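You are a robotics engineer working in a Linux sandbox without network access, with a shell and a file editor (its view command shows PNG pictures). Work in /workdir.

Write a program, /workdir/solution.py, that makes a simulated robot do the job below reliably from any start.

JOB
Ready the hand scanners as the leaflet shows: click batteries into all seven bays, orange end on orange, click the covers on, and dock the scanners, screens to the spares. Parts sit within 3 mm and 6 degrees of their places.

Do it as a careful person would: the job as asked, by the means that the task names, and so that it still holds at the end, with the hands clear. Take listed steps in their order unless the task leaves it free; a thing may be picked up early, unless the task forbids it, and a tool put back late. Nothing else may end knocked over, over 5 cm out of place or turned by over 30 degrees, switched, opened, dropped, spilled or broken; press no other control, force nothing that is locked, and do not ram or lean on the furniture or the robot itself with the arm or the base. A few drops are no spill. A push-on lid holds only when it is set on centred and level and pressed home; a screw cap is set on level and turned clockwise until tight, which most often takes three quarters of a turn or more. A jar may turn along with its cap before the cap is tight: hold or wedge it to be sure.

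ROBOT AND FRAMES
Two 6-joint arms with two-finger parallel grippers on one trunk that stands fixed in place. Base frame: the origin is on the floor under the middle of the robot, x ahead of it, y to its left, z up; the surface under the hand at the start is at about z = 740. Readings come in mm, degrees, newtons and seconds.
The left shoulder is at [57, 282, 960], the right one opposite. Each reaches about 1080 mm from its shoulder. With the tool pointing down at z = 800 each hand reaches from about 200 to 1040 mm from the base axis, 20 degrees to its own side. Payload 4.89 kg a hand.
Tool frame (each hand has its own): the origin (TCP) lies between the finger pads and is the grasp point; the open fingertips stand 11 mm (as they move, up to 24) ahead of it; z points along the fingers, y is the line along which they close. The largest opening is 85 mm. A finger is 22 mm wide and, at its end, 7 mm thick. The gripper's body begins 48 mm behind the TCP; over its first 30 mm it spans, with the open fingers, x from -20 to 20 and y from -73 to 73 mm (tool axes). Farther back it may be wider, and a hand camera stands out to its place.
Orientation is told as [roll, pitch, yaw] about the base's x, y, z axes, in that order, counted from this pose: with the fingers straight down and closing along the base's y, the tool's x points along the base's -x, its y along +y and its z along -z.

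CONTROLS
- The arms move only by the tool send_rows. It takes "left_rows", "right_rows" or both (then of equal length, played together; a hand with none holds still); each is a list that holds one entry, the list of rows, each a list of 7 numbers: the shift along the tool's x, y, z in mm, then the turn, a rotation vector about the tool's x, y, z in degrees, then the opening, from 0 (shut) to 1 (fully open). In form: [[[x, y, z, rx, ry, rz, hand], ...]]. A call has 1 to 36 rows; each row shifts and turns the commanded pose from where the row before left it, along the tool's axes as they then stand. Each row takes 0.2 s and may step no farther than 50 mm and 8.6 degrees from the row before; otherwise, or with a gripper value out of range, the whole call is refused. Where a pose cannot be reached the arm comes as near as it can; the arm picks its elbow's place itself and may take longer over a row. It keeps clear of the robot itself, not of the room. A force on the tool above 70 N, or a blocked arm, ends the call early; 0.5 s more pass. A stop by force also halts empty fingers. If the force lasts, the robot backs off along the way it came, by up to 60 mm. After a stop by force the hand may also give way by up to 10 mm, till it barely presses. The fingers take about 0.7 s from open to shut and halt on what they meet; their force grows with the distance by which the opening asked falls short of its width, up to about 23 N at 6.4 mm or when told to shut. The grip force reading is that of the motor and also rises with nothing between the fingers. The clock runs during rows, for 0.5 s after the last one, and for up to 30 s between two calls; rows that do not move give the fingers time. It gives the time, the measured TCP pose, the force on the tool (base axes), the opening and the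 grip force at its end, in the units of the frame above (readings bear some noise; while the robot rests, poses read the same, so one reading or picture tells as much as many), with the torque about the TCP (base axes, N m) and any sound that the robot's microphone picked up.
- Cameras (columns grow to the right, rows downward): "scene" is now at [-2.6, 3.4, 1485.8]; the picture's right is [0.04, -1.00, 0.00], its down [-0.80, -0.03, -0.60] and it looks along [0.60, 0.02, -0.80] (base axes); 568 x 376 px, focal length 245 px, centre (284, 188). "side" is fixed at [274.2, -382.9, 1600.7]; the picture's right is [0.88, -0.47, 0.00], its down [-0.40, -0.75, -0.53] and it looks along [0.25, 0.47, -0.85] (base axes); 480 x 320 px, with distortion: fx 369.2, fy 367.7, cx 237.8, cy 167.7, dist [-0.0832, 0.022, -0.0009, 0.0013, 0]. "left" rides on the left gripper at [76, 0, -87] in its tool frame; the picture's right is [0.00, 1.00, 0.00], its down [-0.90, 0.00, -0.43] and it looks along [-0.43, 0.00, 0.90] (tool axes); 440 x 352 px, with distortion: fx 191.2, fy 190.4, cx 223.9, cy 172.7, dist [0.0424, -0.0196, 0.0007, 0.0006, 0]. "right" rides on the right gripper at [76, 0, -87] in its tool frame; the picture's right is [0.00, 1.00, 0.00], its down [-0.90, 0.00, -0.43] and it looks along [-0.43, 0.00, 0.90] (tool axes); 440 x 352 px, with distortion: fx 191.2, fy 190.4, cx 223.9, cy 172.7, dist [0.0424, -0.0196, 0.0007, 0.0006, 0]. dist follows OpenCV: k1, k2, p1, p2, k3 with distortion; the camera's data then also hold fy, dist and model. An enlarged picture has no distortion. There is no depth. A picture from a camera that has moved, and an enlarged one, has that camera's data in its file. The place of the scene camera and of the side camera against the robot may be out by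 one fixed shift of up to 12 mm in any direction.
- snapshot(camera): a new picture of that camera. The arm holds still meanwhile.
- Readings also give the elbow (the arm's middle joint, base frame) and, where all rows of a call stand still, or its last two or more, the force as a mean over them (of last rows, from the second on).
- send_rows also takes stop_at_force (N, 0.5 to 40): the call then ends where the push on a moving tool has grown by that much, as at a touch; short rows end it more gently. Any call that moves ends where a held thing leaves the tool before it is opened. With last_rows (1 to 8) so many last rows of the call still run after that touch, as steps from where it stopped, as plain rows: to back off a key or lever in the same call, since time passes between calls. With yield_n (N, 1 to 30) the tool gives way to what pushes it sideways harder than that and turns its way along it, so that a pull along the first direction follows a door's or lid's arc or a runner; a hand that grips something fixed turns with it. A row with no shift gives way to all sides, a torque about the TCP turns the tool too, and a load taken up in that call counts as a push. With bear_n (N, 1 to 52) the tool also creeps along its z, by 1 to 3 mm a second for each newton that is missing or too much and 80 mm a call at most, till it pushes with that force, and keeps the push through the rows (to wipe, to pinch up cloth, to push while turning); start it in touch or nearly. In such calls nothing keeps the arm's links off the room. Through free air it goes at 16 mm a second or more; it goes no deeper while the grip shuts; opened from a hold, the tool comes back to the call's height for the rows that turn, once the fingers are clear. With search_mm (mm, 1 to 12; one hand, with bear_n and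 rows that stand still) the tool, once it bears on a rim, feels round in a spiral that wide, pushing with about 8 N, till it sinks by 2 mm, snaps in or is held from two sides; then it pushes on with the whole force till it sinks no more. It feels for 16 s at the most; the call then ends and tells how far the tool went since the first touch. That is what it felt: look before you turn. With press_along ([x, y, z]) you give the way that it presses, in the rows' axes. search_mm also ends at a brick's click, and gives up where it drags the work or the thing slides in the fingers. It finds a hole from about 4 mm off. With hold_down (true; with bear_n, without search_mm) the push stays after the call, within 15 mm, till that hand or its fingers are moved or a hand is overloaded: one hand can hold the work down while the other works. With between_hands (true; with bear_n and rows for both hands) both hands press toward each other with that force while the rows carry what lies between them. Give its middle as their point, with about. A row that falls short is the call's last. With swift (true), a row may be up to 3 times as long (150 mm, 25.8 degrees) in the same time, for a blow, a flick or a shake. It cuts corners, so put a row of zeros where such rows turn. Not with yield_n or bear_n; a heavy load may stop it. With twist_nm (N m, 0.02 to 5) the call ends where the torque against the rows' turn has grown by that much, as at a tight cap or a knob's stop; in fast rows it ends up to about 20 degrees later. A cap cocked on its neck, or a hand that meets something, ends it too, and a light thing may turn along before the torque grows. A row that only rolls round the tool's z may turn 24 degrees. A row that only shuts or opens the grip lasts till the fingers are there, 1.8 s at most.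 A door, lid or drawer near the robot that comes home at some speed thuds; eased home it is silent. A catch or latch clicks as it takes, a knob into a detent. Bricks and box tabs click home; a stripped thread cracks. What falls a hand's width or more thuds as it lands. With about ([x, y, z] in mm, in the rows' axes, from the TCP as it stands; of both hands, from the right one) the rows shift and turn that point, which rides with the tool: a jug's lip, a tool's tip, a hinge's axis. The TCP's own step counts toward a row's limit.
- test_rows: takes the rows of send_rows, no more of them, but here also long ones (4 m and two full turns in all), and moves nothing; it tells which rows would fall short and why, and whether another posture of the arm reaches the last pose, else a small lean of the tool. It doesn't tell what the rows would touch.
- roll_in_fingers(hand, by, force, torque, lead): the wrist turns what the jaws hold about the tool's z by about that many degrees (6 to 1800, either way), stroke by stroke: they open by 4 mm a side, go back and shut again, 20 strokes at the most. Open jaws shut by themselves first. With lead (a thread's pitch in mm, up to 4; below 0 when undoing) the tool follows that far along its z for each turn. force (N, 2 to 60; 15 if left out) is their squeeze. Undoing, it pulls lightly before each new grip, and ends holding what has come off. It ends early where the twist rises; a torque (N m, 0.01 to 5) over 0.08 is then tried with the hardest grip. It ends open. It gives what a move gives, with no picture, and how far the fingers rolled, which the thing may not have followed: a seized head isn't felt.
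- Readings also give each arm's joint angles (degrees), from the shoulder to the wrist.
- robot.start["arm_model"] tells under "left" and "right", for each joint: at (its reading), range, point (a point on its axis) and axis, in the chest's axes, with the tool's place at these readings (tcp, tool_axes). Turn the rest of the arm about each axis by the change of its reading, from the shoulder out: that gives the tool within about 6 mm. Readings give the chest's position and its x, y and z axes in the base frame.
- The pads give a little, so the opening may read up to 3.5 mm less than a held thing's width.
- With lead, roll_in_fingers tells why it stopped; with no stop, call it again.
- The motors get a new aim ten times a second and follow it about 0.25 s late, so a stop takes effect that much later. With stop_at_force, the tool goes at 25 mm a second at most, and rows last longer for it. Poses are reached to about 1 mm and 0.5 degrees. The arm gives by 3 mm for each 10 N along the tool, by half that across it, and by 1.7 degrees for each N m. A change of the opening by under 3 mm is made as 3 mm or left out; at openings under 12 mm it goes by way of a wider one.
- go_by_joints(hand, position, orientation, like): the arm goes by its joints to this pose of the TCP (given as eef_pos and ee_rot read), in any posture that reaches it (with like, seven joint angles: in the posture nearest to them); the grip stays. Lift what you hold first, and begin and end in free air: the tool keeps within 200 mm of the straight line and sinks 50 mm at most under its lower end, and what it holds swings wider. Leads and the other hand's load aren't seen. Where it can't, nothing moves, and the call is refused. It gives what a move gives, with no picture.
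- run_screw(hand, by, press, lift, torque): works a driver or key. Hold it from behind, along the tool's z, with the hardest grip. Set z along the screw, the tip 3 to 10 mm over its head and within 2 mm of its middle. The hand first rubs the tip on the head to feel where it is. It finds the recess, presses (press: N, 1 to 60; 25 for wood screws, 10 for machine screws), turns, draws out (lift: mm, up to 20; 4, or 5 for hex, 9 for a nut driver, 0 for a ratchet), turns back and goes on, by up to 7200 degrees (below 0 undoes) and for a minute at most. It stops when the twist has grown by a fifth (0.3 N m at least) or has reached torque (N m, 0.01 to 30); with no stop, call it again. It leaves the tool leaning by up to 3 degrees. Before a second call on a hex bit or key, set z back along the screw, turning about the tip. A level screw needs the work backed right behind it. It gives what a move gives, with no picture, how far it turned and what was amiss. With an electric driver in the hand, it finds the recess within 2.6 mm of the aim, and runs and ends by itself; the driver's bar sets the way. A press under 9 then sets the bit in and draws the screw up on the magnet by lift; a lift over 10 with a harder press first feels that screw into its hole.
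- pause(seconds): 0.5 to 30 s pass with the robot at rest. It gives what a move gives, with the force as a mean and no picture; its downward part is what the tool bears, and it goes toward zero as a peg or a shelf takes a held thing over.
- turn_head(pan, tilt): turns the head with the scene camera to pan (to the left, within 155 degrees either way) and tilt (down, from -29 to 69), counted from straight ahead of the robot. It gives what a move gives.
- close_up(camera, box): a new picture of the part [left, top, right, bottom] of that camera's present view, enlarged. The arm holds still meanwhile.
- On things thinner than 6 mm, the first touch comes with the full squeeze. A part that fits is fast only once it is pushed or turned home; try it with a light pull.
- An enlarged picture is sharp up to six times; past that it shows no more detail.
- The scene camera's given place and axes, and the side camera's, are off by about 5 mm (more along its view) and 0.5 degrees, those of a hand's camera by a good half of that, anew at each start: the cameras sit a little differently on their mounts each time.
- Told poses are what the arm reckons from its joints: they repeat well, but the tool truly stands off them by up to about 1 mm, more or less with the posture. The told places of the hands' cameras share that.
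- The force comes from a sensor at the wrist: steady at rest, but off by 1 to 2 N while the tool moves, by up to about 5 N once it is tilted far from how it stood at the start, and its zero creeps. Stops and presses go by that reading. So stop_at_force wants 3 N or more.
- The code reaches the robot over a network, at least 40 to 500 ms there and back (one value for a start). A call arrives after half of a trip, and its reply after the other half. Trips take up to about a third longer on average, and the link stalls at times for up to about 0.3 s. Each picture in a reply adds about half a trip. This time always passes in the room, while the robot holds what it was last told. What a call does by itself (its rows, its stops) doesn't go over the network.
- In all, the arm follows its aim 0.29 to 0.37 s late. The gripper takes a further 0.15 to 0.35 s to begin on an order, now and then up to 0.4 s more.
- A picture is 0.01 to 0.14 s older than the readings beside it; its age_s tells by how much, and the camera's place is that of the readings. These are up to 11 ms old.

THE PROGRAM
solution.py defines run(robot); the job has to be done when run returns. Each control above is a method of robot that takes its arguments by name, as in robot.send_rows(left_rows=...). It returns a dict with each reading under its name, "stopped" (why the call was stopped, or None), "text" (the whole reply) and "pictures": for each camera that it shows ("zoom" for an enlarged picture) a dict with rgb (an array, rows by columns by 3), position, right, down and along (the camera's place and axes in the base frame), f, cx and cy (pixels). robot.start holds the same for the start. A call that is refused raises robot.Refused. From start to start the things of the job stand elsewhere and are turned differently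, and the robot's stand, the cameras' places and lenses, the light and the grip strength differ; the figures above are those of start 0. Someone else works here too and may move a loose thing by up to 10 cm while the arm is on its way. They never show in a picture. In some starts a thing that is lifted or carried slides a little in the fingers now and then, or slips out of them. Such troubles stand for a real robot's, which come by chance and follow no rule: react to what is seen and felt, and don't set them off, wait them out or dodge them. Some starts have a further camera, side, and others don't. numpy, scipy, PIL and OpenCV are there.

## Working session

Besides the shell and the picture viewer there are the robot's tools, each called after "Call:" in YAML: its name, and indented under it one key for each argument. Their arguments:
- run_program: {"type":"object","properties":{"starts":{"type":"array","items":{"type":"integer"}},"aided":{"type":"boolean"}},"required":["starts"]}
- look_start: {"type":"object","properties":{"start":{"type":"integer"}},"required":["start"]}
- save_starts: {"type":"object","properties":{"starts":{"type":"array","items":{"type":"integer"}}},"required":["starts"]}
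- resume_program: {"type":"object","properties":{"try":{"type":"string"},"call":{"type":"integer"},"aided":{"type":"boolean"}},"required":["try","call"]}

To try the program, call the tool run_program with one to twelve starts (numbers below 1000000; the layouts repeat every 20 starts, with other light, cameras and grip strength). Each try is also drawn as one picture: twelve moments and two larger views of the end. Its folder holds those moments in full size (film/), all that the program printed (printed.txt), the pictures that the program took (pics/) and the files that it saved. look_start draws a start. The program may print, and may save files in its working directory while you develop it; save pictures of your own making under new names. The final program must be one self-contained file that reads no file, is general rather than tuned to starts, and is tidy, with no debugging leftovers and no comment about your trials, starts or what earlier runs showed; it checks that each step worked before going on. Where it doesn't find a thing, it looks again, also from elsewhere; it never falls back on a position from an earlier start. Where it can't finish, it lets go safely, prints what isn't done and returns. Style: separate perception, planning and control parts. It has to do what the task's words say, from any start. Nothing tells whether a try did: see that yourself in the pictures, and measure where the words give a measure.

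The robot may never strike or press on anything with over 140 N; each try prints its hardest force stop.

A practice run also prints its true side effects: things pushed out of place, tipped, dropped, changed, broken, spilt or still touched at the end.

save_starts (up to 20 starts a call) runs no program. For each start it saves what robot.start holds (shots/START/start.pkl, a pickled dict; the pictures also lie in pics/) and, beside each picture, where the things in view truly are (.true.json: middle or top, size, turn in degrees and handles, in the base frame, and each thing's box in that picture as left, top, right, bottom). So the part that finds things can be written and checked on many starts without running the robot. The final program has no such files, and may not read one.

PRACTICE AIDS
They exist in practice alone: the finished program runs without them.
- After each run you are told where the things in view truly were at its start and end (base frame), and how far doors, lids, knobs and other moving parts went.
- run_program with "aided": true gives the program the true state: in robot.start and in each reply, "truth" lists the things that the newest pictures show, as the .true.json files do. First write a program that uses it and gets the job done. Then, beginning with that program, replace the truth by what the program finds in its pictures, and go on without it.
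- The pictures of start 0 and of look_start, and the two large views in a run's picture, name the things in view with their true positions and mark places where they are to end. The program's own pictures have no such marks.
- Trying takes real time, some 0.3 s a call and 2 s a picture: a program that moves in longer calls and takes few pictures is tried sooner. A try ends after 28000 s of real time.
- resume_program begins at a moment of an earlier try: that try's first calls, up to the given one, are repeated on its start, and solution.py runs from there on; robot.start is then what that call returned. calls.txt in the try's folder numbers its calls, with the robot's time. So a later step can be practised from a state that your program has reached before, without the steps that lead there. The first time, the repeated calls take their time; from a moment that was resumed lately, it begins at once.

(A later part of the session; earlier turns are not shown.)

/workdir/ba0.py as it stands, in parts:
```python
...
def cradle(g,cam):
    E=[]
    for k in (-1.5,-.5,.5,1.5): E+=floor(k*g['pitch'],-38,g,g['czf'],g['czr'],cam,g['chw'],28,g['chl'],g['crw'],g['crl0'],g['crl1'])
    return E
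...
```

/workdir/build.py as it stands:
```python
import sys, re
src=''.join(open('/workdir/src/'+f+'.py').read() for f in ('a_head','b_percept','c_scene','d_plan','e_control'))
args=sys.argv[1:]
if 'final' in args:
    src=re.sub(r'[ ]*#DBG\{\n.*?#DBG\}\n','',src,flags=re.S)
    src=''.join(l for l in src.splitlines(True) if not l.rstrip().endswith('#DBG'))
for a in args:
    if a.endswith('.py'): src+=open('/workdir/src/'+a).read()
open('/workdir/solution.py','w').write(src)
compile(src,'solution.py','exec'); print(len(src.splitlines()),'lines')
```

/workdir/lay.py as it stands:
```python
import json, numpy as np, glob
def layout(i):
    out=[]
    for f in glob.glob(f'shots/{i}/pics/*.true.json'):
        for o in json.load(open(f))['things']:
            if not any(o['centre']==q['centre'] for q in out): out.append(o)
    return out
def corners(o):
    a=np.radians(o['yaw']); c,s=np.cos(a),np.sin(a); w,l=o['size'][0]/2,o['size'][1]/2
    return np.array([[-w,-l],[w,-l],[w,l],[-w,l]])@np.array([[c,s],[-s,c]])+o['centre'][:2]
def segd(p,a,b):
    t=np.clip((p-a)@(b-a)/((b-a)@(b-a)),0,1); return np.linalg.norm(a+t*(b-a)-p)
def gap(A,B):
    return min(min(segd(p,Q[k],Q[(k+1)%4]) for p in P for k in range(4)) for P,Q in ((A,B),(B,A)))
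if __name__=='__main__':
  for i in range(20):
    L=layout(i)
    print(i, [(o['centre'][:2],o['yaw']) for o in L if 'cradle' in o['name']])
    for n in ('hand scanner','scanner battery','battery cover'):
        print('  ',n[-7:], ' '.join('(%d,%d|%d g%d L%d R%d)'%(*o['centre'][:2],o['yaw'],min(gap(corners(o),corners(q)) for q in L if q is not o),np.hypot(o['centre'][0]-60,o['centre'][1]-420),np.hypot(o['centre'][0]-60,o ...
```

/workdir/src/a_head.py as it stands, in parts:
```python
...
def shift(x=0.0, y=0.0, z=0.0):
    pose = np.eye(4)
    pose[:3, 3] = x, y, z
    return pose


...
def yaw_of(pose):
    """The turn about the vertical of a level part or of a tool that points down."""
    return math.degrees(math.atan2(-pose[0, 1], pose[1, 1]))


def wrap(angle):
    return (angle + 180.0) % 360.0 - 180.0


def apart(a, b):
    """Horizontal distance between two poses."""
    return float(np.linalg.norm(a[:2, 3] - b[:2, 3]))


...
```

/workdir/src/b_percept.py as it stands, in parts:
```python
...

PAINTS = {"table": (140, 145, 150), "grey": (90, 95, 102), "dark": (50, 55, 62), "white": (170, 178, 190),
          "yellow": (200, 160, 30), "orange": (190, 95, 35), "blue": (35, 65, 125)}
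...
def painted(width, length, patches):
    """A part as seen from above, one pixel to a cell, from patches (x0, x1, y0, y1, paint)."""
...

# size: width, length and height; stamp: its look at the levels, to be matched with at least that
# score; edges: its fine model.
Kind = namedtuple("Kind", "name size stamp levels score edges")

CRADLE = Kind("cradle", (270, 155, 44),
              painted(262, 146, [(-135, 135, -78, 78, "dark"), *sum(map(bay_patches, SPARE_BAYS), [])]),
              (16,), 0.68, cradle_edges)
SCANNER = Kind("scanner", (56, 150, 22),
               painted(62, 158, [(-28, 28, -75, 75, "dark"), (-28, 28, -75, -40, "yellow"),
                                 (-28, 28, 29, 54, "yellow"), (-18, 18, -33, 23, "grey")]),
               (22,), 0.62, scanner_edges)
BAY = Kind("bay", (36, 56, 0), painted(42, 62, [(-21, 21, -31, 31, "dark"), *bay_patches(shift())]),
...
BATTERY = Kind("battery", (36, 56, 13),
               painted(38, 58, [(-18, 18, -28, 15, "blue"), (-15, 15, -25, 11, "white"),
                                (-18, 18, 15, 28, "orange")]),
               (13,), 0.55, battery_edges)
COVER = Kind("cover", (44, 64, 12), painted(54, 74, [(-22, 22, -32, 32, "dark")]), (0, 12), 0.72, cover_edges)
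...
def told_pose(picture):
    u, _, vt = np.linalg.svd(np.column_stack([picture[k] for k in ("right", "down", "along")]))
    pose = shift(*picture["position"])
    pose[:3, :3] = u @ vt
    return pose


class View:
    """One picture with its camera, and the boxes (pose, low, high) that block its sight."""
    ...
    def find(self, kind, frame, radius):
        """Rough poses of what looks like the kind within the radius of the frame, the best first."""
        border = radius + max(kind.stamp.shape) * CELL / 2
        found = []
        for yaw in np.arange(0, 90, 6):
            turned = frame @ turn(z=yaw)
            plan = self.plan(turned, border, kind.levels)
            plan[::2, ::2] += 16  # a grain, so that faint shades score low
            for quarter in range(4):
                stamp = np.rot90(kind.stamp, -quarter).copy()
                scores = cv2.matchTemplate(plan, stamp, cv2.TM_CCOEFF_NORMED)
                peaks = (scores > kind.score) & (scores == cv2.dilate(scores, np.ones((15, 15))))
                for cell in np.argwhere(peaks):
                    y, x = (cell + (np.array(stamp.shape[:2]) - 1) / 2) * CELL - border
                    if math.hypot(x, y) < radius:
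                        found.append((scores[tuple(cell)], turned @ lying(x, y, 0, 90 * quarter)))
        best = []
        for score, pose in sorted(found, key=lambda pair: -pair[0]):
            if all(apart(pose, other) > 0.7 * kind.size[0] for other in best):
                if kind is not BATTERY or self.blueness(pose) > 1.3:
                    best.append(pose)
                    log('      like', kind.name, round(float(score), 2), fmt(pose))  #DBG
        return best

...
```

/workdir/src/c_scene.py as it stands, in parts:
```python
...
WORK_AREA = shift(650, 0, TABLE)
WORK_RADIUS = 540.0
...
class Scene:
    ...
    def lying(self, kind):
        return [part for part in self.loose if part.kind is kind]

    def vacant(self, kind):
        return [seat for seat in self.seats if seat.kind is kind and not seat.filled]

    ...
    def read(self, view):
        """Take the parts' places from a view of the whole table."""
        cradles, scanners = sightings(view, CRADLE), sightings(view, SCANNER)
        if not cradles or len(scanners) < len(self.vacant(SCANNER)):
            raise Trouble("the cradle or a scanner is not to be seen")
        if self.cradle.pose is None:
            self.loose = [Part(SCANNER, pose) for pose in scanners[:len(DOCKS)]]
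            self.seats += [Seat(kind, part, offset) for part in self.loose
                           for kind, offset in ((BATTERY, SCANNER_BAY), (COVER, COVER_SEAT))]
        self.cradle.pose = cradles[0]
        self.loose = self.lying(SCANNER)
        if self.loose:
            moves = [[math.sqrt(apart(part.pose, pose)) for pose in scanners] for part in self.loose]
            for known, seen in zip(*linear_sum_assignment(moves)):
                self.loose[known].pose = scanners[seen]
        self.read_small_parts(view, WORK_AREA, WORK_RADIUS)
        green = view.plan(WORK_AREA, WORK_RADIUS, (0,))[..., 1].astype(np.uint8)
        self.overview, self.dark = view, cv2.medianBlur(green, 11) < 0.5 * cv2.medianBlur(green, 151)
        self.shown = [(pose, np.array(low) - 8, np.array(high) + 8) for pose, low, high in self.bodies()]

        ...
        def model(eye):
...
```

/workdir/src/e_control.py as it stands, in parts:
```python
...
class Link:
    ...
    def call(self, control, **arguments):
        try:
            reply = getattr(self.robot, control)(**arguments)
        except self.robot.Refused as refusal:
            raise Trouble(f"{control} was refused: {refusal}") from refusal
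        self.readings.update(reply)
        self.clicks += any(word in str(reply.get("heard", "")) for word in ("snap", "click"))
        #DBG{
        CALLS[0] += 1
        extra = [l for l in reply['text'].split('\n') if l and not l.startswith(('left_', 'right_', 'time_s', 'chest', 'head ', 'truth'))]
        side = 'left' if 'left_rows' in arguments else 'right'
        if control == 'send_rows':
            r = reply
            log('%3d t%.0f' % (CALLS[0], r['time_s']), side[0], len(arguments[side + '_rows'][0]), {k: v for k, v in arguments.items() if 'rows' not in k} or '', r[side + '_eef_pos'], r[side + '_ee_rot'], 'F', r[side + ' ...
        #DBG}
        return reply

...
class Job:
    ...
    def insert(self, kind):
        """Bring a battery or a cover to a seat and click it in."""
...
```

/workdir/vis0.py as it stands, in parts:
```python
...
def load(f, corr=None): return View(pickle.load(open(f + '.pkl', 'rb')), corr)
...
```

```bash
cd /workdir && ls runs/009_start0 && cat runs/009_start0/log.txt | cut -c1-260 | head -120
```

```text
009_survey.pkl
011_left.pkl
013_left.pkl
015_left.pkl
017_left.pkl
020_right.pkl
022_right.pkl
024_right.pkl
026_right.pkl
028_right.pkl
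034_right.pkl
043_right.pkl
049_right.pkl
056_right.pkl
069_survey.pkl
076_survey.pkl
083_survey.pkl
090_survey.pkl
097_survey.pkl
calls.txt
film
film.png
log.txt
pics
printed.txt
solution.py
  1 t3 l 11  [399.7, 639.6, 1020.0] [-0.1, 0.0, 0.0] F [-0.5, 0.1, -0.2] w 85.2 0.1 ["left joints allow a turn about the tool's z of: [120.0, -220.0]"]
  2 t7 r 14  [400.0, -639.2, 1020.3] [0.1, 0.0, 0.0] F [0.9, 0.0, 0.0] w 85.2 0.0 ["right joints allow a turn about the tool's z of: [220.0, -120.0]"]
      like cradle 0.91 [635.7 103.1 740.0 | 0.0 0.0 -96.0]
      like scanner 0.69 [447.6 323.5 740.0 | 0.0 0.0 60.0]
      like scanner 0.66 [435.4 206.6 740.0 | 0.0 0.0 -96.0]
      like scanner 0.65 [443.0 123.0 740.0 | 0.0 0.0 -90.0]
      like battery 0.88 [465.4 -98.9 740.0 | 0.0 0.0 48.0]
      like battery 0.87 [481.1 20.3 740.0 | 0.0 0.0 102.0]
      like battery 0.86 [685.8 -147.5 740.0 | 0.0 0.0 84.0]
      like battery 0.84 [558.5 -161.6 740.0 | 0.0 0.0 36.0]
      like battery 0.83 [421.0 -215.0 740.0 | 0.0 0.0 180.0]
      like battery 0.82 [373.9 -91.6 740.0 | 0.0 0.0 168.0]
      like battery 0.81 [645.0 -242.0 740.0 | 0.0 0.0 -66.0]
      like cover 0.93 [788.8 296.2 740.0 | 0.0 0.0 138.0]
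      like cover 0.91 [578.6 401.7 740.0 | 0.0 0.0 96.0]
      like cover 0.9 [389.7 7.4 740.0 | 0.0 0.0 144.0]
SURVEY [635.7 105.0 740.1 | 0.0 0.0 -94.1] 
   scanner[448.2 324.4 740.0 | -0.0 0.0 58.5] 
   scanner[435.1 206.1 740.0 | 0.0 -0.0 -94.2] 
   scanner[443.7 124.5 740.0 | 0.0 -0.0 -88.4] 
   battery[465.2 -99.1 740.0 | -0.0 -0.0 47.4] 
   battery[480.9 19.8 740.0 | -0.0 0.0 102.6] 
   battery[685.3 -147.1 740.0 | -0.0 0.0 83.9] 
   battery[558.3 -162.3 740.0 | -0.0 -0.0 38.2] 
   battery[421.7 -215.7 740.0 | 0.0 0.0 -178.2] 
   battery[374.4 -91.4 740.0 | 0.0 0.0 169.3] 
   battery[645.1 -240.6 740.0 | 0.0 -0.0 -63.1] 
   cover[789.0 296.5 740.0 | 0.0 -0.0 139.7] 
   cover[579.1 401.8 740.0 | 0.0 0.0 93.1] 
   cover[390.7 6.2 740.0 | -0.0 0.0 144.4]
 10 t25 l 19  [601.0, 119.4, 830.5] [0.1, 9.9, 74.9] F [-0.6, 0.1, -0.3] w 85.2 0.1 ["left joints allow a turn about the tool's z of: [260.0, -80.0]"]
 12 t29 l 12  [572.9, 107.8, 881.0] [-0.1, 0.1, 0.2] F [0.0, -0.4, -0.3] w 85.2 0.0 ["left joints allow a turn about the tool's z of: [190.0, -150.0]"]
 14 t32 l 7  [622.1, 107.8, 827.9] [0.1, 19.8, 0.2] F [-0.4, 0.7, -0.3] w 85.2 0.1 ["left joints allow a turn about the tool's z of: [190.0, -160.0]"]
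 16 t37 l 16  [601.2, 96.5, 831.0] [-0.1, 9.8, -75.1] F [0.4, 0.4, -0.6] w 85.2 0.0 ["left joints allow a turn about the tool's z of: [120.0, -220.0]"]
      like cradle 0.86 [639.7 104.7 740.1 | 0.0 0.0 -94.1]
   cal view [640.1 106.1 735.4 | -0.1 -0.0 -94.4] sup 1.00 n 188
      like cradle 0.9 [639.7 104.7 740.1 | 0.0 0.0 -94.1]
   cal view [641.4 104.5 736.0 | 0.6 -0.2 -94.4] sup 1.00 n 184
      like cradle 0.86 [639.7 104.7 740.1 | 0.0 0.0 -94.1]
   cal view [639.5 104.5 735.3 | -0.0 -0.2 -94.3] sup 1.00 n 179
      like cradle 0.87 [637.7 104.9 740.1 | 0.0 0.0 -94.1]
   cal view [639.4 104.2 735.2 | -0.4 -0.1 -94.3] sup 1.00 n 188
   calib [-0.11, 0.72, -4.67, 0.11, 0.17, 0.06, -0.39, 3.82, -0.04, -0.27, 0.01, -0.14, -0.0, 0.05, -0.01, 0.0, 0.08, 0.21, 0.04, -0.14, -0.05, -0.02]
 18 t43 l 19  [400.7, 639.9, 1022.1] [-0.1, -0.1, -0.1] F [-0.6, 0.0, -0.3] w 85.2 0.1 ["left joints allow a turn about the tool's z of: [120.0, -220.0]"]
 19 t48 r 21  [604.2, 119.1, 830.9] [-0.2, 10.1, 74.9] F [0.0, -0.4, 0.3] w 85.2 0.2 ["right joints allow a turn about the tool's z of: [210.0, -130.0]"]
 21 t52 r 12  [577.0, 108.3, 881.1] [0.3, 0.0, 0.1] F [0.3, 0.2, -0.9] w 85.2 0.0 ["right joints allow a turn about the tool's z of: [140.0, -210.0]"]
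 23 t55 r 7  [626.2, 107.4, 827.6] [0.0, 19.9, 0.1] F [-0.6, -1.3, 0.1] w 85.2 0.1 ["right joints allow a turn about the tool's z of: [140.0, -200.0]"]
 25 t60 r 16  [605.2, 96.5, 830.7] [-0.5, 9.9, -75.2] F [0.5, 0.0, -0.1] w 85.2 0.0 ["right joints allow a turn about the tool's z of: [70.0, -280.0]"]
      like cradle 0.88 [639.7 107.1 740.0 | 0.0 0.0 -94.4]
   cal view [641.1 108.5 735.6 | -0.1 0.3 -94.6] sup 0.99 n 187
      like cradle 0.9 [643.5 104.8 740.0 | 0.0 0.0 -94.4]
   cal view [644.8 103.6 737.2 | 1.1 -0.1 -94.7] sup 1.00 n 184
      like cradle 0.85 [641.4 103.0 740.0 | 0.0 0.0 -94.4]
   cal view [642.9 103.9 735.1 | 0.4 -0.2 -94.6] sup 1.00 n 179
      like cradle 0.88 [639.2 101.1 740.0 | 0.0 0.0 -94.4]
   cal view [639.4 100.4 735.1 | -0.4 -0.6 -94.6] sup 0.98 n 185
   calib [-0.02, -1.11, -5.35, 0.5, 0.25, -0.12, 0.35, -0.14, -0.12, -0.07, 0.03, 0.07, -0.07, 0.05, -0.05, -0.04, -0.17, -0.02, 0.01, 0.08, -0.0, 0.16]
PICK right battery [648.8 -240.8 740.0 | 0.0 -0.0 -63.1] [0.0 0.0 28.5 | 180.0 0.0 -90.0]
 27 t67 r 21  [664.6, -232.7, 832.5] [0.2, -0.3, 26.9] F [0.7, 0.1, -0.7] w 42.4 0.1 ["right joints allow a turn about the tool's z of: [190.0, -150.0]"]
      like battery 0.85 [645.6 -236.8 740.0 | 0.0 0.0 -63.1]
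   sight battery [646.4 -236.5 739.8 | -0.0 -0.0 -63.5] sup 1.00 n 58 was [648.8 -240.8 740.0 | 0.0 -0.0 -63.1]
 29 t69 r 3  [646.2, -236.5, 812.0] [-0.2, 0.0, 26.3] F [0.5, 0.6, 0.5] w 42.4 0.0 ["right joints allow a turn about the tool's z of: [190.0, -150.0]"]
 30 t72 r 10 {'stop_at_force': 5} [646.6, -236.5, 769.1] [-0.2, 0.1, 26.9] F [0.5, -0.2, 0.1] w 42.4 0.2 ["right joints allow a turn about the tool's z of: [190.0, -150.0]"]
 31 t74 r 1  [646.5, -236.5, 769.2] [-0.2, 0.0, 26.9] F [0.5, -0.3, 0.4] w 36.0 22.7 ["right joints allow a turn about the tool's z of: [190.0, -150.0]"]
 32 t76 r 5  [646.3, -236.8, 798.7] [-0.2, 0.1, 26.9] F [-0.3, 0.3, -1.2] w 36.0 23.3 ["right joints allow a turn about the tool's z of: [190.0, -150.0]"]
PLACE [598.8 75.8 755.9 | 0.0 0.0 -94.4]
 33 t81 r 19  [645.6, 72.7, 832.6] [-0.1, 0.3, -4.1] F [0.0, -0.6, -0.7] w 36.0 22.8 ["right joints allow a turn about the tool's z of: [140.0, -210.0]"]
   held [-0.4 -0.1 29.6 | 179.9 -0.3 -89.9] sup 1.00 n 57 moved [-0.6, -0.1, 0.2, -0.1, 0.1, -0.3]
      like bay 0.9 [597.9 76.9 755.9 | 0.0 0.0 -94.4]
   host 1 [598.8 75.9 755.7 | -0.0 0.0 -94.5] sup 0.99 n 140 was [598.8 75.8 755.9 | 0.0 0.0 -94.4]
 35 t84 r 8  [598.7, 76.6, 791.9] [-0.1, -0.4, -4.6] F [0.2, 0.1, 0.4] w 36.0 22.8 ["right joints allow a turn about the tool's z of: [130.0, -210.0]"]
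 36 t86 r 3  [599.0, 75.7, 792.7] [-0.5, -0.1, -4.2] F [0.5, 0.5, -0.4] w 36.0 22.8 ["right joints allow a turn about the tool's z of: [130.0, -210.0]"]
 37 t88 r 3  [598.1, 76.1, 792.6] [-0.5, -0.1, -4.2] F [-0.1, 0.0, -0.5] w 36.0 22.5 ["right joints allow a turn about the tool's z of: [130.0, -210.0]"]
   lined [0.17, -0.27, 7.22, 0.01, -0.23, 0.15]
 38 t89 r 5 {'stop_at_force': 5} [598.2, 76.2, 786.3] [-0.5, -0.1, -4.2] F [0.2, 0.5, 1.4] w 36.0 23.0 ["right joints allow a turn about the tool's z of: [130.0, -210.0]"]
   touch [0.06, -0.18, 0.92, 0.01, -0.23, 0.15]
 39 t93 r 12 {'bear_n': 21, 'press_along': [0.001745328365898309, 0.008726522207103673, 0.9999604000354534]} [598.3, 76.2, 785.0] [-0.4, -0.2, -4.2] F [-5.3, -3.7, 21.3] w 36.0 22.6 ["right joints allow a turn about the tool's z of: [130.0, -210.0]", 'heard: s
   pressed [0.0, -0.02, -0.38, 0.11, -0.13, 0.15]
 40 t95 r 1  [598.3, 76.1, 785.0] [-0.4, -0.1, -4.2] F [-0.1, 0.6, 0.0] w 43.9 0.1 ["right joints allow a turn about the tool's z of: [130.0, -210.0]"]
 41 t97 r 5  [598.0, 75.9, 820.3] [-0.4, -0.1, -4.2] F [0.2, 0.2, -0.1] w 43.9 0.1 ["right joints allow a turn about the tool's z of: [130.0, -210.0]"]
PICK right battery [468.9 -99.4 740.0 | -0.0 -0.0 47.4] [0.0 0.0 28.5 | 180.0 0.0 -90.0]
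 42 t103 r 24  [455.9, -87.0, 833.6] [-0.1, 0.1, 137.1] F [-0.3, 0.1, -0.3] w 41.2 0.0 ["right joints allow a turn about the tool's z of: [280.0, -60.0]"]
      like battery 0.78 [467.4 -96.6 740.0 | 0.0 0.0 47.4]
   sight battery [468.8 -96.5 739.8 | -0.0 -0.0 47.2] sup 1.00 n 58 was [468.9 -99.4 740.0 | -0.0 -0.0 47.4]
 44 t105 r 3  [468.8, -96.7, 811.8] [0.0, 0.0, 137.5] F [-0.4, 0.1, -0.3] w 41.2 0.0 ["right joints allow a turn about the tool's z of: [290.0, -60.0]"]
 45 t108 r 10 {'stop_at_force': 5} [468.5, -96.6, 768.8] [0.0, 0.0, 137.5] F [0.3, 0.6, 0.1] w 41.2 0.0 ["right joints allow a turn about the tool's z of: [280.0, -60.0]"]
 46 t110 r 1  [468.5, -96.6, 768.9] [0.0, 0.0, 137.5] F [0.2, 0.7, 0.2] w 36.0 23.1 ["right joints allow a turn about the tool's z of: [280.0, -60.0]"]
 47 t112 r 5  [468.5, -96.7, 798.7] [0.0, 0.0, 137.5] F [0.0, -0.2, -1.4] w 36.0 23.1 ["right joints allow a turn about the tool's z of: [280.0, -60.0]"]
PLACE [442.3 124.2 758.5 | 0.0 -0.0 -88.4]
 48 t118 r 25  [489.6, 126.3, 832.8] [0.0, 0.3, 1.8] F [-0.3, 0.0, -0.5] w 36.0 22.7 ["right joints allow a turn about the tool's z of: [130.0, -210.0]"]
   held [-0.3 -0.1 29.4 | -179.8 -0.2 -90.1] sup 1.00 n 58 moved [-0.3, -0.2, 0.4, -0.2, -0.2, -0.3]
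      like bay 0.92 [443.4 123.2 758.5 | 0.0 -0.0 -88.4]
   host 1 [442.5 123.8 759.4 | -0.0 -0.0 -88.4] sup 0.97 n 58 was [442.3 124.2 758.5 | 0.0 -0.0 -88.4]
 50 t121 r 7  [442.3, 124.1, 796.2] [-0.4, 0.2, 1.3] F [-0.4, 0.5, -1.3] w 36.0 22.8 ["right joints allow a turn about the tool's z of: [130.0, -210.0]"]
   lined [0.05, -0.03, 7.36, -0.03, -0.21, -0.23]
 51 t122 r 5 {'stop_at_force': 5} [442.4, 124.2, 787.9] [-0.3, 0.2, 1.3] F [0.0, -0.5, 0.1] w 36.0 22.3 ["right joints allow a turn about the tool's z of: [130.0, -210.0]"]
   touch [-0.1, 0.07, -0.94, -0.03, -0.11, -0.23]
 52 t126 r 12 {'bear_n': 21, 'press_along': [-0.003490651415223733, 0.005235931932136122, 0.9999801999887296]} [442.8, 124.6, 786.8] [-0.3, 0.1, 1.3] F [-3.6, -4.5, 20.5] w 36.0 22.5 ["right joints allow a turn about the tool's z of: [130.0, -210.0]", 'heard: 
   pressed [-0.49, 0.53, -2.04, 0.07, -0.11, -0.23]
 53 t128 r 1  [443.0, 124.6, 786.8] [-0.3, 0.1, 1.3] F [0.4, 0.1, 0.1] w 43.9 0.0 ["right joints allow a turn about the tool's z of: [130.0, -210.0]"]
 54 t130 r 5  [442.4, 124.1, 823.0] [-0.3, 0.1, 1.3] F [0.1, 0.6, -0.9] w 43.9 0.0 ["right joints allow a turn about the tool's z of: [130.0, -210.0]"]
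PICK right battery [484.6 19.6 740.0 | -0.0 0.0 102.6] [0.0 0.0 28.5 | -180.0 0.0 90.0]
 55 t133 r 7  [502.3, 23.4, 832.2] [0.0, 0.0, 12.5] F [-0.5, 1.1, -0.3] w 41.2 0.0 ["right joints allow a turn about the tool's z of: [150.0, -190.0]"]
      like battery 0.78 [485.4 20.8 740.0 | 0.0 0.0 102.6]
   sight battery [484.8 21.0 740.0 | -0.0 0.0 102.2] sup 1.00 n 50 was [484.6 19.6 740.0 | -0.0 0.0 102.6]
 57 t135 r 3  [485.0, 20.5, 812.8] [0.0, 0.1, 12.0] F [0.4, 0.3, 0.1] w 41.2 0.1 ["right joints allow a turn about the tool's z of: [150.0, -190.0]"]
 58 t138 r 10 {'stop_at_force': 5} [485.2, 21.6, 768.9] [0.0, 0.1, 12.5] F [0.4, 0.0, 0.5] w 41.2 0.1 ["right joints allow a turn about the tool's z of: [150.0, -190.0]"]
 59 t140 r 1  [485.1, 21.6, 768.9] [0.0, 0.1, 12.5] F [0.2, -0.3, 0.7] w 0.0 13.2 ["right joints allow a turn about the tool's z of: [150.0, -190.0]"]
TROUBLE the right hand missed the battery
 60 t141 r 1  [485.2, 21.6, 768.9] [0.0, 0.1, 12.5] F [0.4, 0.0, 0.5] w 6.0 0.0 ["right joints allow a turn about the tool's z of: [150.0, -190.0]"]
 61 t143 r 5  [485.0, 21.8, 813.6] [0.0, 0.1, 12.5] F [0.1, 0.6, -0.5] w 6.0 0.1 ["right joints allow a turn about the tool's z of: [150.0, -190.0]"]
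 62 t149 r 23  [399.1, -639.5, 1020.6] [0.0, -0.1, 0.1] F [-0.2, 0.8, -1.0] w 6.0 0.1 ["right joints allow a turn about the tool's z of: [220.0, -120.0]"]
      like cradle 0.82 [645.0 107.0 740.0 | 0.0 0.0 -90.0]
      like scanner 0.68 [450.4 324.3 740.0 | 0.0 0.0 60.0]
      like scanner 0.66 [439.4 206.1 740.0 | 0.0 0.0 -96.0]
TROUBLE the cradle or a scanner is not to be seen
      like cradle 0.83 [645.0 107.0 740.0 | 0.0 0.0 -90.0]
      like scanner 0.68 [450.4 324.3 740.0 | 0.0 0.0 60.0]
      like scanner 0.66 [439.4 206.1 740.0 | 0.0 0.0 -96.0]
TROUBLE the cradle or a scanner is not to be seen
```

```bash
cd /workdir && cat d1.py; cat d2.py | head -60; python3 -c "
import pickle,cv2
p=pickle.load(open('runs/009_start0/069_survey.pkl','rb'))
print(p['rgb'].shape)
cv2.imwrite('tmp.png',p['rgb'][:,:,::-1])
"; cat runs/009_start0/printed.txt | head -20
```

```text
import pickle, time, sys
exec(open('src/a_head.py').read()+open('src/b_percept.py').read())
from lay import layout
names={'cradle':'charging cradle','scanner':'hand scanner','battery':'scanner battery','cover':'battery cover'}
for i in range(20):
    pic=pickle.load(open(f'survey/{i}.pkl','rb')); v=View(pic,told_pose(pic)); L=layout(i); out=[]; t=time.time(); offs=[]
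    for k in (CRADLE,SCANNER,BATTERY,COVER):
        T=[lying(*o['centre'][:2],740,o['yaw']) for o in L if o['name']==names[k.name]]
        good,bad=[],[]
        for sc,p in v.likenesses(k,lying(650,0,740,0),540):
            f=v.fit(k.edges,p,(6,6,3,.02,.02,5),(6,4,2,1))
            m=[q for q in T if apart(q,p)<38 and abs(wrap((yaw_of(q)-yaw_of(p))*(2 if k is COVER else 1)))<14]
            (good if m else bad).append((sc,f.support,v.blueness(f.pose)))
            if m: offs.append((f.pose-m[0])[:2,3])
        good=np.array(good); bad=np.array(bad+[(0,0,0)]); b=bad[np.argmax(bad[:,:2].prod(1))]
        out.append(f'{k.name[:3]} {len(good)}/{len(T)} {good[:,0].min():.2f} {good[:,1].min():.2f} | n={len(bad)-1} ({b[0]:.2f},{b[1]:.2f})'+(f' blue {good[:,2].min():.2f} {bad[:,2].max():.2f}' if k is BATTERY else ''))
    print(i,' || '.join(out),round(time.time()-t,1),np.round(offs[0]),np.round(np.abs(offs-offs[0]).max(0)),flush=True)
import pickle, time, sys, os
os.chdir('/workdir/tmp'); sys.path.insert(0,'/workdir')
exec(''.join(open('../src/'+f+'.py').read() for f in ('a_head','b_percept','c_scene','d_plan')))
os.chdir('/workdir')
for i in range(20):
    pic=pickle.load(open(f'survey/{i}.pkl','rb')); sc=Scene(); v=View(pic,told_pose(pic)); sc.read(v); pickle.dump(sc,open(f'tmp/scene{i}.pkl','wb'))
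    0 and print(i,len(sc.batteries),len(sc.covers),np.round(sorted(v.blueness(b) for b in sc.batteries),2),np.round(max(v.blueness(shift(z=-13)@b) for b in [sc.cradle@b for b in SPARE_BAYS]+[x.pose@SCANNER_BAY for x in sc.scanners]),2),flush=True)
    cv2.imwrite(f'tmp/cl{i:02d}.png',(sc.dark.T[::-1,::-1]*255).astype(np.uint8))
(752, 1704, 3)
Trouble: the right hand missed the battery.
Trouble: the cradle or a scanner is not to be seen.
Trouble: the cradle or a scanner is not to be seen.
Trouble: the cradle or a scanner is not to be seen.
Trouble: the cradle or a scanner is not to be seen.
Trouble: the cradle or a scanner is not to be seen.
Not done.
```

View /workdir/tmp.png

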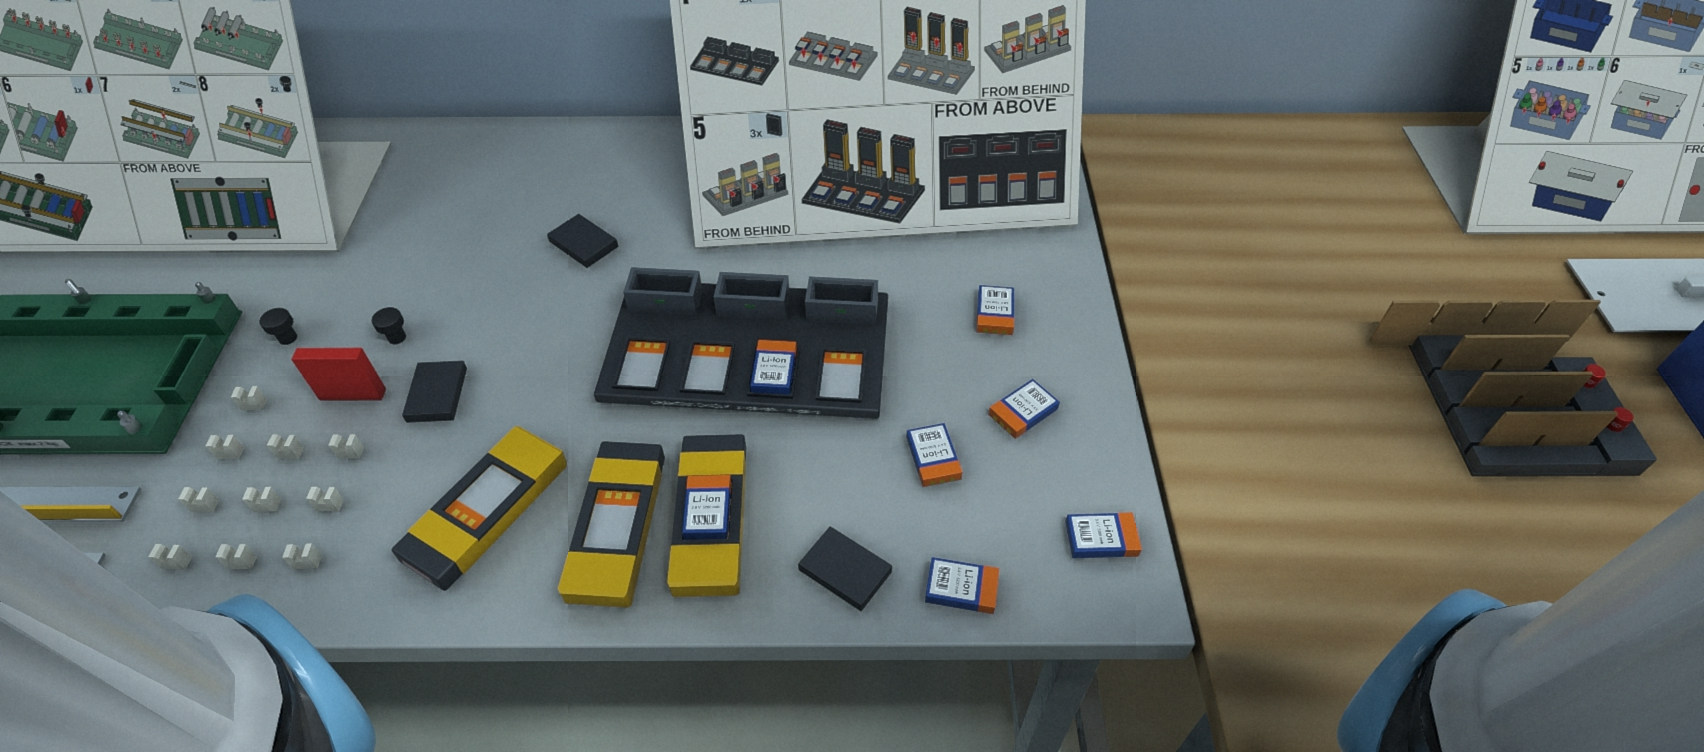

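```bash
cd /workdir && cat > t_mask.py <<'E'
import pickle, time, sys, os
os.makedirs('tmp',exist_ok=True); os.chdir('/workdir/tmp'); sys.path.insert(0,'/workdir')
exec(''.join(open('../src/'+f+'.py').read() for f in ('a_head','b_percept')))
os.chdir('/workdir')
print(cv2.__version__)
pic=pickle.load(open('runs/009_start0/069_survey.pkl','rb')); v=View(pic,told_pose(pic))
plan=v.plan(shift(650,0,740),620,(22,))
st=SCANNER.stamp
m=np.ones_like(st); m[20:55,4:-4]=0
for mask in (None,m):
    t=time.time(); s=cv2.matchTemplate(plan,st,cv2.TM_CCOEFF_NORMED,mask=mask); print(time.time()-t)
g=plan[...,0].copy()
t=time.time(); s=cv2.matchTemplate(g,st[...,0].copy(),cv2.TM_CCOEFF_NORMED); print(time.time()-t)
E
python3 t_mask.py
```

```text
4.12.0
0.03991842269897461
0.1423654556274414
0.005339145660400391
```

```bash
cd /workdir && python3 - <<'E'
s=open('src/b_percept.py').read()
s=s.replace('''# size: width, length and height; stamp: its look at the levels, to be matched with at least that
# score; edges: its fine model.
Kind = namedtuple("Kind", "name size stamp levels score edges")
''','''def yellowness(image):
    return np.maximum(image @ np.float32([-0.5, 1.5, -1.0]), 0)


# size: width, length and height; stamp: its look at the levels, to be matched through the tint with
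# at least that score; edges: its fine model.
Kind = namedtuple("Kind", "name size stamp levels score edges tint", defaults=[np.copy])
''')
s=s.replace('''               painted(62, 158, [(-28, 28, -75, 75, "dark"), (-28, 28, -75, -40, "yellow"),
                                 (-28, 28, 29, 54, "yellow"), (-18, 18, -33, 23, "grey")]),
               (22,), 0.62, scanner_edges)''','''               painted(70, 166, [(-28, 28, -75, -40, "yellow"), (-28, 28, 29, 54, "yellow")]),
               (22,), 0.62, scanner_edges, yellowness)''')
s=s.replace('''            plan = self.plan(turned, border, kind.levels)
''','''            plan = kind.tint(self.plan(turned, border, kind.levels))
''')
s=s.replace("stamp = np.rot90(kind.stamp, -quarter).copy()","stamp = kind.tint(np.rot90(kind.stamp, -quarter)).copy()")
s=s.replace('"grey": (90, 95, 102), ','')
open('src/b_percept.py','w').write(s)
E
cat > d3.py <<'E'
import pickle, time, sys, os
os.chdir('/workdir/tmp'); sys.path.insert(0,'/workdir')
exec(''.join(open('../src/'+f+'.py').read() for f in ('a_head','b_percept','c_scene','d_plan')))
os.chdir('/workdir')
from lay import layout
names={'cradle':'charging cradle','scanner':'hand scanner','battery':'scanner battery','cover':'battery cover'}
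K={'cradle':CRADLE,'scanner':SCANNER,'battery':BATTERY,'cover':COVER}[sys.argv[1]]._replace(score=float(sys.argv[2]))
rec=[]
def log(*a):
    if 'like' in a[0]: rec.append(a[2])
for i in list(range(20))+['runs/009_start0/069_survey.pkl']:
    pic=pickle.load(open(f'survey/{i}.pkl' if isinstance(i,int) else i,'rb')); v=View(pic,told_pose(pic)); L=layout(i if isinstance(i,int) else 0); t=time.time()
    T=[lying(*o['centre'][:2],740,o['yaw']) for o in L if o['name']==names[K.name]]
    rec.clear(); P=v.find(K,WORK_AREA,WORK_RADIUS)
    print(i,round(time.time()-t,1),[(s,'ok' if any(apart(q,p)<25 and abs(wrap((yaw_of(q)-yaw_of(p))*(2 if K.name=='cover' else 1)))<14 for q in T) else 'BAD') for s,p in zip(rec,P)],flush=True)
E
python3 d3.py scanner 0.5
```

```text
0 0.5 [(0.91, 'ok'), (0.91, 'ok'), (0.9, 'ok'), (0.65, 'BAD'), (0.63, 'BAD'), (0.62, 'BAD'), (0.58, 'BAD'), (0.56, 'BAD'), (0.55, 'BAD'), (0.54, 'BAD'), (0.52, 'BAD'), (0.52, 'BAD'), (0.51, 'BAD'), (0.51, 'BAD'), (0.51, 'BAD'), (0.5, 'BAD')]
1 0.4 [(0.9, 'ok'), (0.89, 'ok'), (0.88, 'ok'), (0.66, 'BAD'), (0.62, 'BAD'), (0.62, 'BAD'), (0.61, 'BAD'), (0.58, 'BAD'), (0.58, 'BAD'), (0.56, 'BAD'), (0.55, 'BAD'), (0.54, 'BAD'), (0.54, 'BAD'), (0.52, 'BAD'), (0.52, 'BAD'), (0.52, 'BAD'), (0.51, 'BAD'), (0.5, 'BAD'), (0.5, 'BAD')]
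2 0.4 [(0.9, 'ok'), (0.89, 'ok'), (0.84, 'ok'), (0.61, 'BAD'), (0.6, 'BAD'), (0.58, 'BAD'), (0.58, 'BAD'), (0.58, 'BAD'), (0.58, 'BAD'), (0.57, 'BAD'), (0.53, 'BAD'), (0.53, 'BAD'), (0.52, 'BAD'), (0.51, 'BAD'), (0.51, 'BAD'), (0.51, 'BAD'), (0.51, 'BAD'), (0.51, 'BAD'), (0.51, 'BAD')]
3 0.5 [(0.94, 'ok'), (0.9, 'ok'), (0.88, 'ok'), (0.67, 'BAD'), (0.61, 'BAD'), (0.59, 'BAD'), (0.58, 'BAD'), (0.58, 'BAD'), (0.57, 'BAD'), (0.57, 'BAD'), (0.56, 'BAD'), (0.56, 'BAD'), (0.55, 'BAD'), (0.55, 'BAD'), (0.53, 'BAD'), (0.51, 'BAD'), (0.51, 'BAD'), (0.51, 'BAD'), (0.51, 'BAD'), (0.5, 'BAD'), (0.5, 'BAD')]
4 0.4 [(0.92, 'ok'), (0.9, 'ok'), (0.86, 'ok'), (0.62, 'BAD'), (0.61, 'BAD'), (0.6, 'BAD'), (0.58, 'BAD'), (0.57, 'BAD'), (0.55, 'BAD'), (0.55, 'BAD'), (0.55, 'BAD'), (0.53, 'BAD'), (0.52, 'BAD'), (0.52, 'BAD'), (0.52, 'BAD'), (0.51, 'BAD'), (0.51, 'BAD'), (0.51, 'BAD'), (0.51, 'BAD'), (0.51, 'BAD')]
5 0.4 [(0.91, 'ok'), (0.9, 'ok'), (0.88, 'ok'), (0.72, 'BAD'), (0.65, 'BAD'), (0.61, 'BAD'), (0.61, 'BAD'), (0.56, 'BAD'), (0.55, 'BAD'), (0.55, 'BAD'), (0.55, 'BAD'), (0.52, 'BAD'), (0.52, 'BAD'), (0.52, 'BAD'), (0.51, 'BAD'), (0.51, 'BAD')]
6 0.4 [(0.92, 'ok'), (0.92, 'ok'), (0.89, 'ok'), (0.66, 'BAD'), (0.66, 'BAD'), (0.63, 'BAD'), (0.58, 'BAD'), (0.57, 'BAD'), (0.57, 'BAD'), (0.57, 'BAD'), (0.53, 'BAD'), (0.52, 'BAD'), (0.52, 'BAD'), (0.52, 'BAD'), (0.51, 'BAD'), (0.51, 'BAD'), (0.51, 'BAD'), (0.5, 'BAD')]
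7 0.5 [(0.89, 'ok'), (0.88, 'ok'), (0.88, 'ok'), (0.6, 'BAD'), (0.6, 'BAD'), (0.6, 'BAD'), (0.59, 'BAD'), (0.58, 'BAD'), (0.56, 'BAD'), (0.54, 'BAD'), (0.54, 'BAD'), (0.53, 'BAD'), (0.53, 'BAD'), (0.52, 'BAD'), (0.52, 'BAD'), (0.52, 'BAD'), (0.51, 'BAD'), (0.5, 'BAD'), (0.5, 'BAD')]
8 0.4 [(0.92, 'ok'), (0.91, 'ok'), (0.88, 'ok'), (0.66, 'BAD'), (0.62, 'BAD'), (0.61, 'BAD'), (0.57, 'BAD'), (0.56, 'BAD'), (0.54, 'BAD'), (0.52, 'BAD'), (0.52, 'BAD'), (0.52, 'BAD'), (0.51, 'BAD'), (0.51, 'BAD'), (0.51, 'BAD'), (0.51, 'BAD'), (0.51, 'BAD'), (0.5, 'BAD')]
9 0.4 [(0.92, 'ok'), (0.89, 'ok'), (0.89, 'ok'), (0.63, 'BAD'), (0.63, 'BAD'), (0.62, 'BAD'), (0.57, 'BAD'), (0.56, 'BAD'), (0.55, 'BAD'), (0.55, 'BAD'), (0.53, 'BAD'), (0.53, 'BAD'), (0.52, 'BAD'), (0.51, 'BAD'), (0.51, 'BAD'), (0.51, 'BAD'), (0.51, 'BAD')]
10 0.4 [(0.92, 'ok'), (0.89, 'ok'), (0.87, 'ok'), (0.63, 'BAD'), (0.61, 'BAD'), (0.6, 'BAD'), (0.57, 'BAD'), (0.56, 'BAD'), (0.55, 'BAD'), (0.54, 'BAD'), (0.52, 'BAD'), (0.52, 'BAD'), (0.52, 'BAD'), (0.52, 'BAD'), (0.51, 'BAD'), (0.51, 'BAD'), (0.51, 'BAD'), (0.51, 'BAD'), (0.51, 'BAD'), (0.51, 'BAD'), (0.5, 'BAD')]
11 0.4 [(0.92, 'ok'), (0.91, 'ok'), (0.91, 'ok'), (0.64, 'BAD'), (0.63, 'BAD'), (0.62, 'BAD'), (0.6, 'BAD'), (0.6, 'BAD'), (0.58, 'BAD'), (0.57, 'BAD'), (0.57, 'BAD'), (0.53, 'BAD'), (0.53, 'BAD'), (0.53, 'BAD'), (0.53, 'BAD'), (0.52, 'BAD'), (0.52, 'BAD'), (0.52, 'BAD'), (0.52, 'BAD'), (0.52, 'BAD'), (0.52, 'BAD'), (0.52, 'BAD')]
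12 0.4 [(0.95, 'ok'), (0.89, 'ok'), (0.89, 'ok'), (0.67, 'BAD'), (0.63, 'BAD'), (0.61, 'BAD'), (0.58, 'BAD'), (0.58, 'BAD'), (0.56, 'BAD'), (0.53, 'BAD'), (0.53, 'BAD'), (0.52, 'BAD'), (0.52, 'BAD'), (0.52, 'BAD'), (0.52, 'BAD'), (0.52, 'BAD'), (0.51, 'BAD'), (0.51, 'BAD'), (0.51, 'BAD'), (0.51, 'BAD')]
13 0.4 [(0.92, 'ok'), (0.9, 'ok'), (0.89, 'ok'), (0.67, 'BAD'), (0.62, 'BAD'), (0.58, 'BAD'), (0.58, 'BAD'), (0.57, 'BAD'), (0.56, 'BAD'), (0.55, 'BAD'), (0.52, 'BAD'), (0.52, 'BAD'), (0.52, 'BAD'), (0.51, 'BAD'), (0.51, 'BAD')]
14 0.5 [(0.93, 'ok'), (0.92, 'ok'), (0.91, 'ok'), (0.67, 'BAD'), (0.63, 'BAD'), (0.63, 'BAD'), (0.58, 'BAD'), (0.56, 'BAD'), (0.56, 'BAD'), (0.55, 'BAD'), (0.55, 'BAD'), (0.52, 'BAD'), (0.52, 'BAD'), (0.52, 'BAD'), (0.52, 'BAD'), (0.51, 'BAD'), (0.5, 'BAD'), (0.5, 'BAD')]
15 0.5 [(0.91, 'ok'), (0.91, 'ok'), (0.89, 'ok'), (0.61, 'BAD'), (0.59, 'BAD'), (0.59, 'BAD'), (0.58, 'BAD'), (0.57, 'BAD'), (0.57, 'BAD'), (0.56, 'BAD'), (0.54, 'BAD'), (0.54, 'BAD'), (0.54, 'BAD'), (0.53, 'BAD'), (0.52, 'BAD'), (0.52, 'BAD'), (0.51, 'BAD'), (0.51, 'BAD')]
16 0.4 [(0.91, 'ok'), (0.9, 'ok'), (0.89, 'ok'), (0.65, 'BAD'), (0.62, 'BAD'), (0.61, 'BAD'), (0.61, 'BAD'), (0.6, 'BAD'), (0.59, 'BAD'), (0.58, 'BAD'), (0.57, 'BAD'), (0.56, 'BAD'), (0.52, 'BAD'), (0.52, 'BAD'), (0.52, 'BAD'), (0.51, 'BAD'), (0.51, 'BAD')]
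17 0.4 [(0.91, 'ok'), (0.9, 'ok'), (0.88, 'ok'), (0.65, 'BAD'), (0.64, 'BAD'), (0.64, 'BAD'), (0.55, 'BAD'), (0.55, 'BAD'), (0.52, 'BAD'), (0.52, 'BAD'), (0.51, 'BAD'), (0.51, 'BAD'), (0.51, 'BAD'), (0.5, 'BAD'), (0.5, 'BAD'), (0.5, 'BAD')]
18 0.4 [(0.96, 'ok'), (0.9, 'ok'), (0.89, 'ok'), (0.66, 'BAD'), (0.66, 'BAD'), (0.62, 'BAD'), (0.61, 'BAD'), (0.57, 'BAD'), (0.56, 'BAD'), (0.56, 'BAD'), (0.51, 'BAD'), (0.51, 'BAD'), (0.51, 'BAD'), (0.51, 'BAD'), (0.5, 'BAD')]
19 0.4 [(0.93, 'ok'), (0.91, 'ok'), (0.9, 'ok'), (0.67, 'BAD'), (0.65, 'BAD'), (0.64, 'BAD'), (0.62, 'BAD'), (0.57, 'BAD'), (0.55, 'BAD'), (0.54, 'BAD'), (0.5, 'BAD'), (0.5, 'BAD'), (0.5, 'BAD')]
runs/009_start0/069_survey.pkl 0.4 [(0.92, 'ok'), (0.91, 'ok'), (0.91, 'ok'), (0.65, 'BAD'), (0.62, 'BAD'), (0.62, 'BAD'), (0.58, 'BAD'), (0.57, 'BAD'), (0.56, 'BAD'), (0.54, 'BAD'), (0.53, 'BAD'), (0.52, 'BAD'), (0.51, 'BAD'), (0.51, 'BAD'), (0.51, 'BAD'), (0.5, 'BAD')]
```

```bash
cd /workdir && python3 - <<'E'
s=open('src/b_percept.py').read()
s=s.replace("(22,), 0.62, scanner_edges, yellowness)","(22,), 0.77, scanner_edges, yellowness)")
open('src/b_percept.py','w').write(s)
s=open('src/c_scene.py').read()
s=s.replace('''        if not cradles or len(scanners) < len(self.vacant(SCANNER)):''','''        cradles += [self.cradle.pose] * (self.cradle.pose is not None)
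        if not cradles or len(scanners) < len(self.vacant(SCANNER)):''')
s=s.replace('''        self.cradle.pose = cradles[0]
''','''        if self.cradle.pose is None or apart(cradles[0], self.cradle.pose) > 12:
            self.cradle.pose = cradles[0]
''')
open('src/c_scene.py','w').write(s)
s=open('src/e_control.py').read()
s=s.replace("[e[:110] for e in extra if 'as much as was asked' not in e] or '')","[e[:110] for e in extra if 'as much as was asked' not in e and 'joints allow' not in e] or '')")
s=s.replace("{k: v for k, v in arguments.items() if 'rows' not in k} or ''","{k: v for k, v in arguments.items() if 'rows' not in k and k != 'press_along'} or ''")
open('src/e_control.py','w').write(s)
E
python3 build.py
```

```text
1194 lines
```

Call:
run_program:
  starts: [0]

```text
start 0: the program ran to its end; ended at 417 s after 197 calls; force stops 0; side effects: none; picture: runs/010_start0/film.png
truly, at the start (base frame, mm): charging cradle middle [639.0, 105.0, 762.0], turned -94.0 degrees; hand scanner middle [455.0, 322.0, 751.0], turned 59.0 degrees; hand scanner middle [439.0, 205.0, 751.0], turned -94.0 degrees; hand scanner middle [447.0, 124.0, 751.0], turned -88.0 degrees; scanner battery middle [647.0, -236.0, 746.0], turned -64.0 degrees; scanner battery middle [379.0, -88.0, 746.0], turned 169.0 degrees; scanner battery middle [561.0, -159.0, 746.0], turned 38.0 degrees; scanner battery middle [688.0, -144.0, 746.0], turned 84.0 degrees; scanner battery middle [485.0, 21.0, 746.0], turned 102.0 degrees; scanner battery middle [469.0, -96.0, 746.0], turned 47.0 degrees; scanner battery middle [425.0, -210.0, 746.0], turned -178.0 degrees; battery cover middle [586.0, 400.0, 746.0], turned -87.0 degrees; battery cover middle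 [795.0, 296.0, 746.0], turned -41.0 degrees; battery cover middle [396.0, 8.0, 746.0], turned 144.0 degrees; red end stop middle [585.0, 480.0, 771.0], turned 0.0 degrees; bearing block middle [517.0, 460.0, 751.0], turned -90.0 degrees
truly, at the end (base frame, mm): charging cradle middle [639.0, 105.0, 762.0], turned -95.0 degrees; hand scanner middle [456.0, 322.0, 751.0], turned 59.0 degrees; hand scanner middle [439.0, 205.0, 751.0], turned -94.0 degrees; hand scanner middle [448.0, 124.0, 751.0], turned -89.0 degrees; scanner battery middle [599.0, 76.0, 763.0], turned -95.0 degrees; scanner battery middle [604.0, 140.0, 763.0], turned -95.0 degrees; scanner battery middle [537.0, 185.0, 758.0], turned -92.0 degrees; scanner battery middle [609.0, 204.0, 763.0], turned -95.0 degrees; scanner battery middle [459.0, 320.0, 765.0], turned 59.0 degrees; scanner battery middle [444.0, 124.0, 765.0], turned -89.0 degrees; scanner battery middle [594.0, 12.0, 763.0], turned -95.0 degrees; battery cover middle [586.0, 400.0, 746.0], turned -87.0 degrees; battery cover middle [795.0, 296.0, 746.0], turned -41.0 degrees; battery cover middle [396.0, 8.0, 746.0], turned 144.0 degrees; short divider middle [509.0, -605.0, 775.0], turned -90.0 degrees; bearing block middle [405.0, 570.0, 751.0], turned -93.0 degrees
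Trouble: the battery slipped out of the right hand.
Trouble: the battery slipped out of the right hand.
Trouble: no battery is in sight and reach.
Trouble: no battery is in sight and reach.
Trouble: no battery is in sight and reach.
Trouble: no battery is in sight and reach.
Trouble: no battery is in sight and reach.
Trouble: no battery is in sight and reach.
Not done.
```

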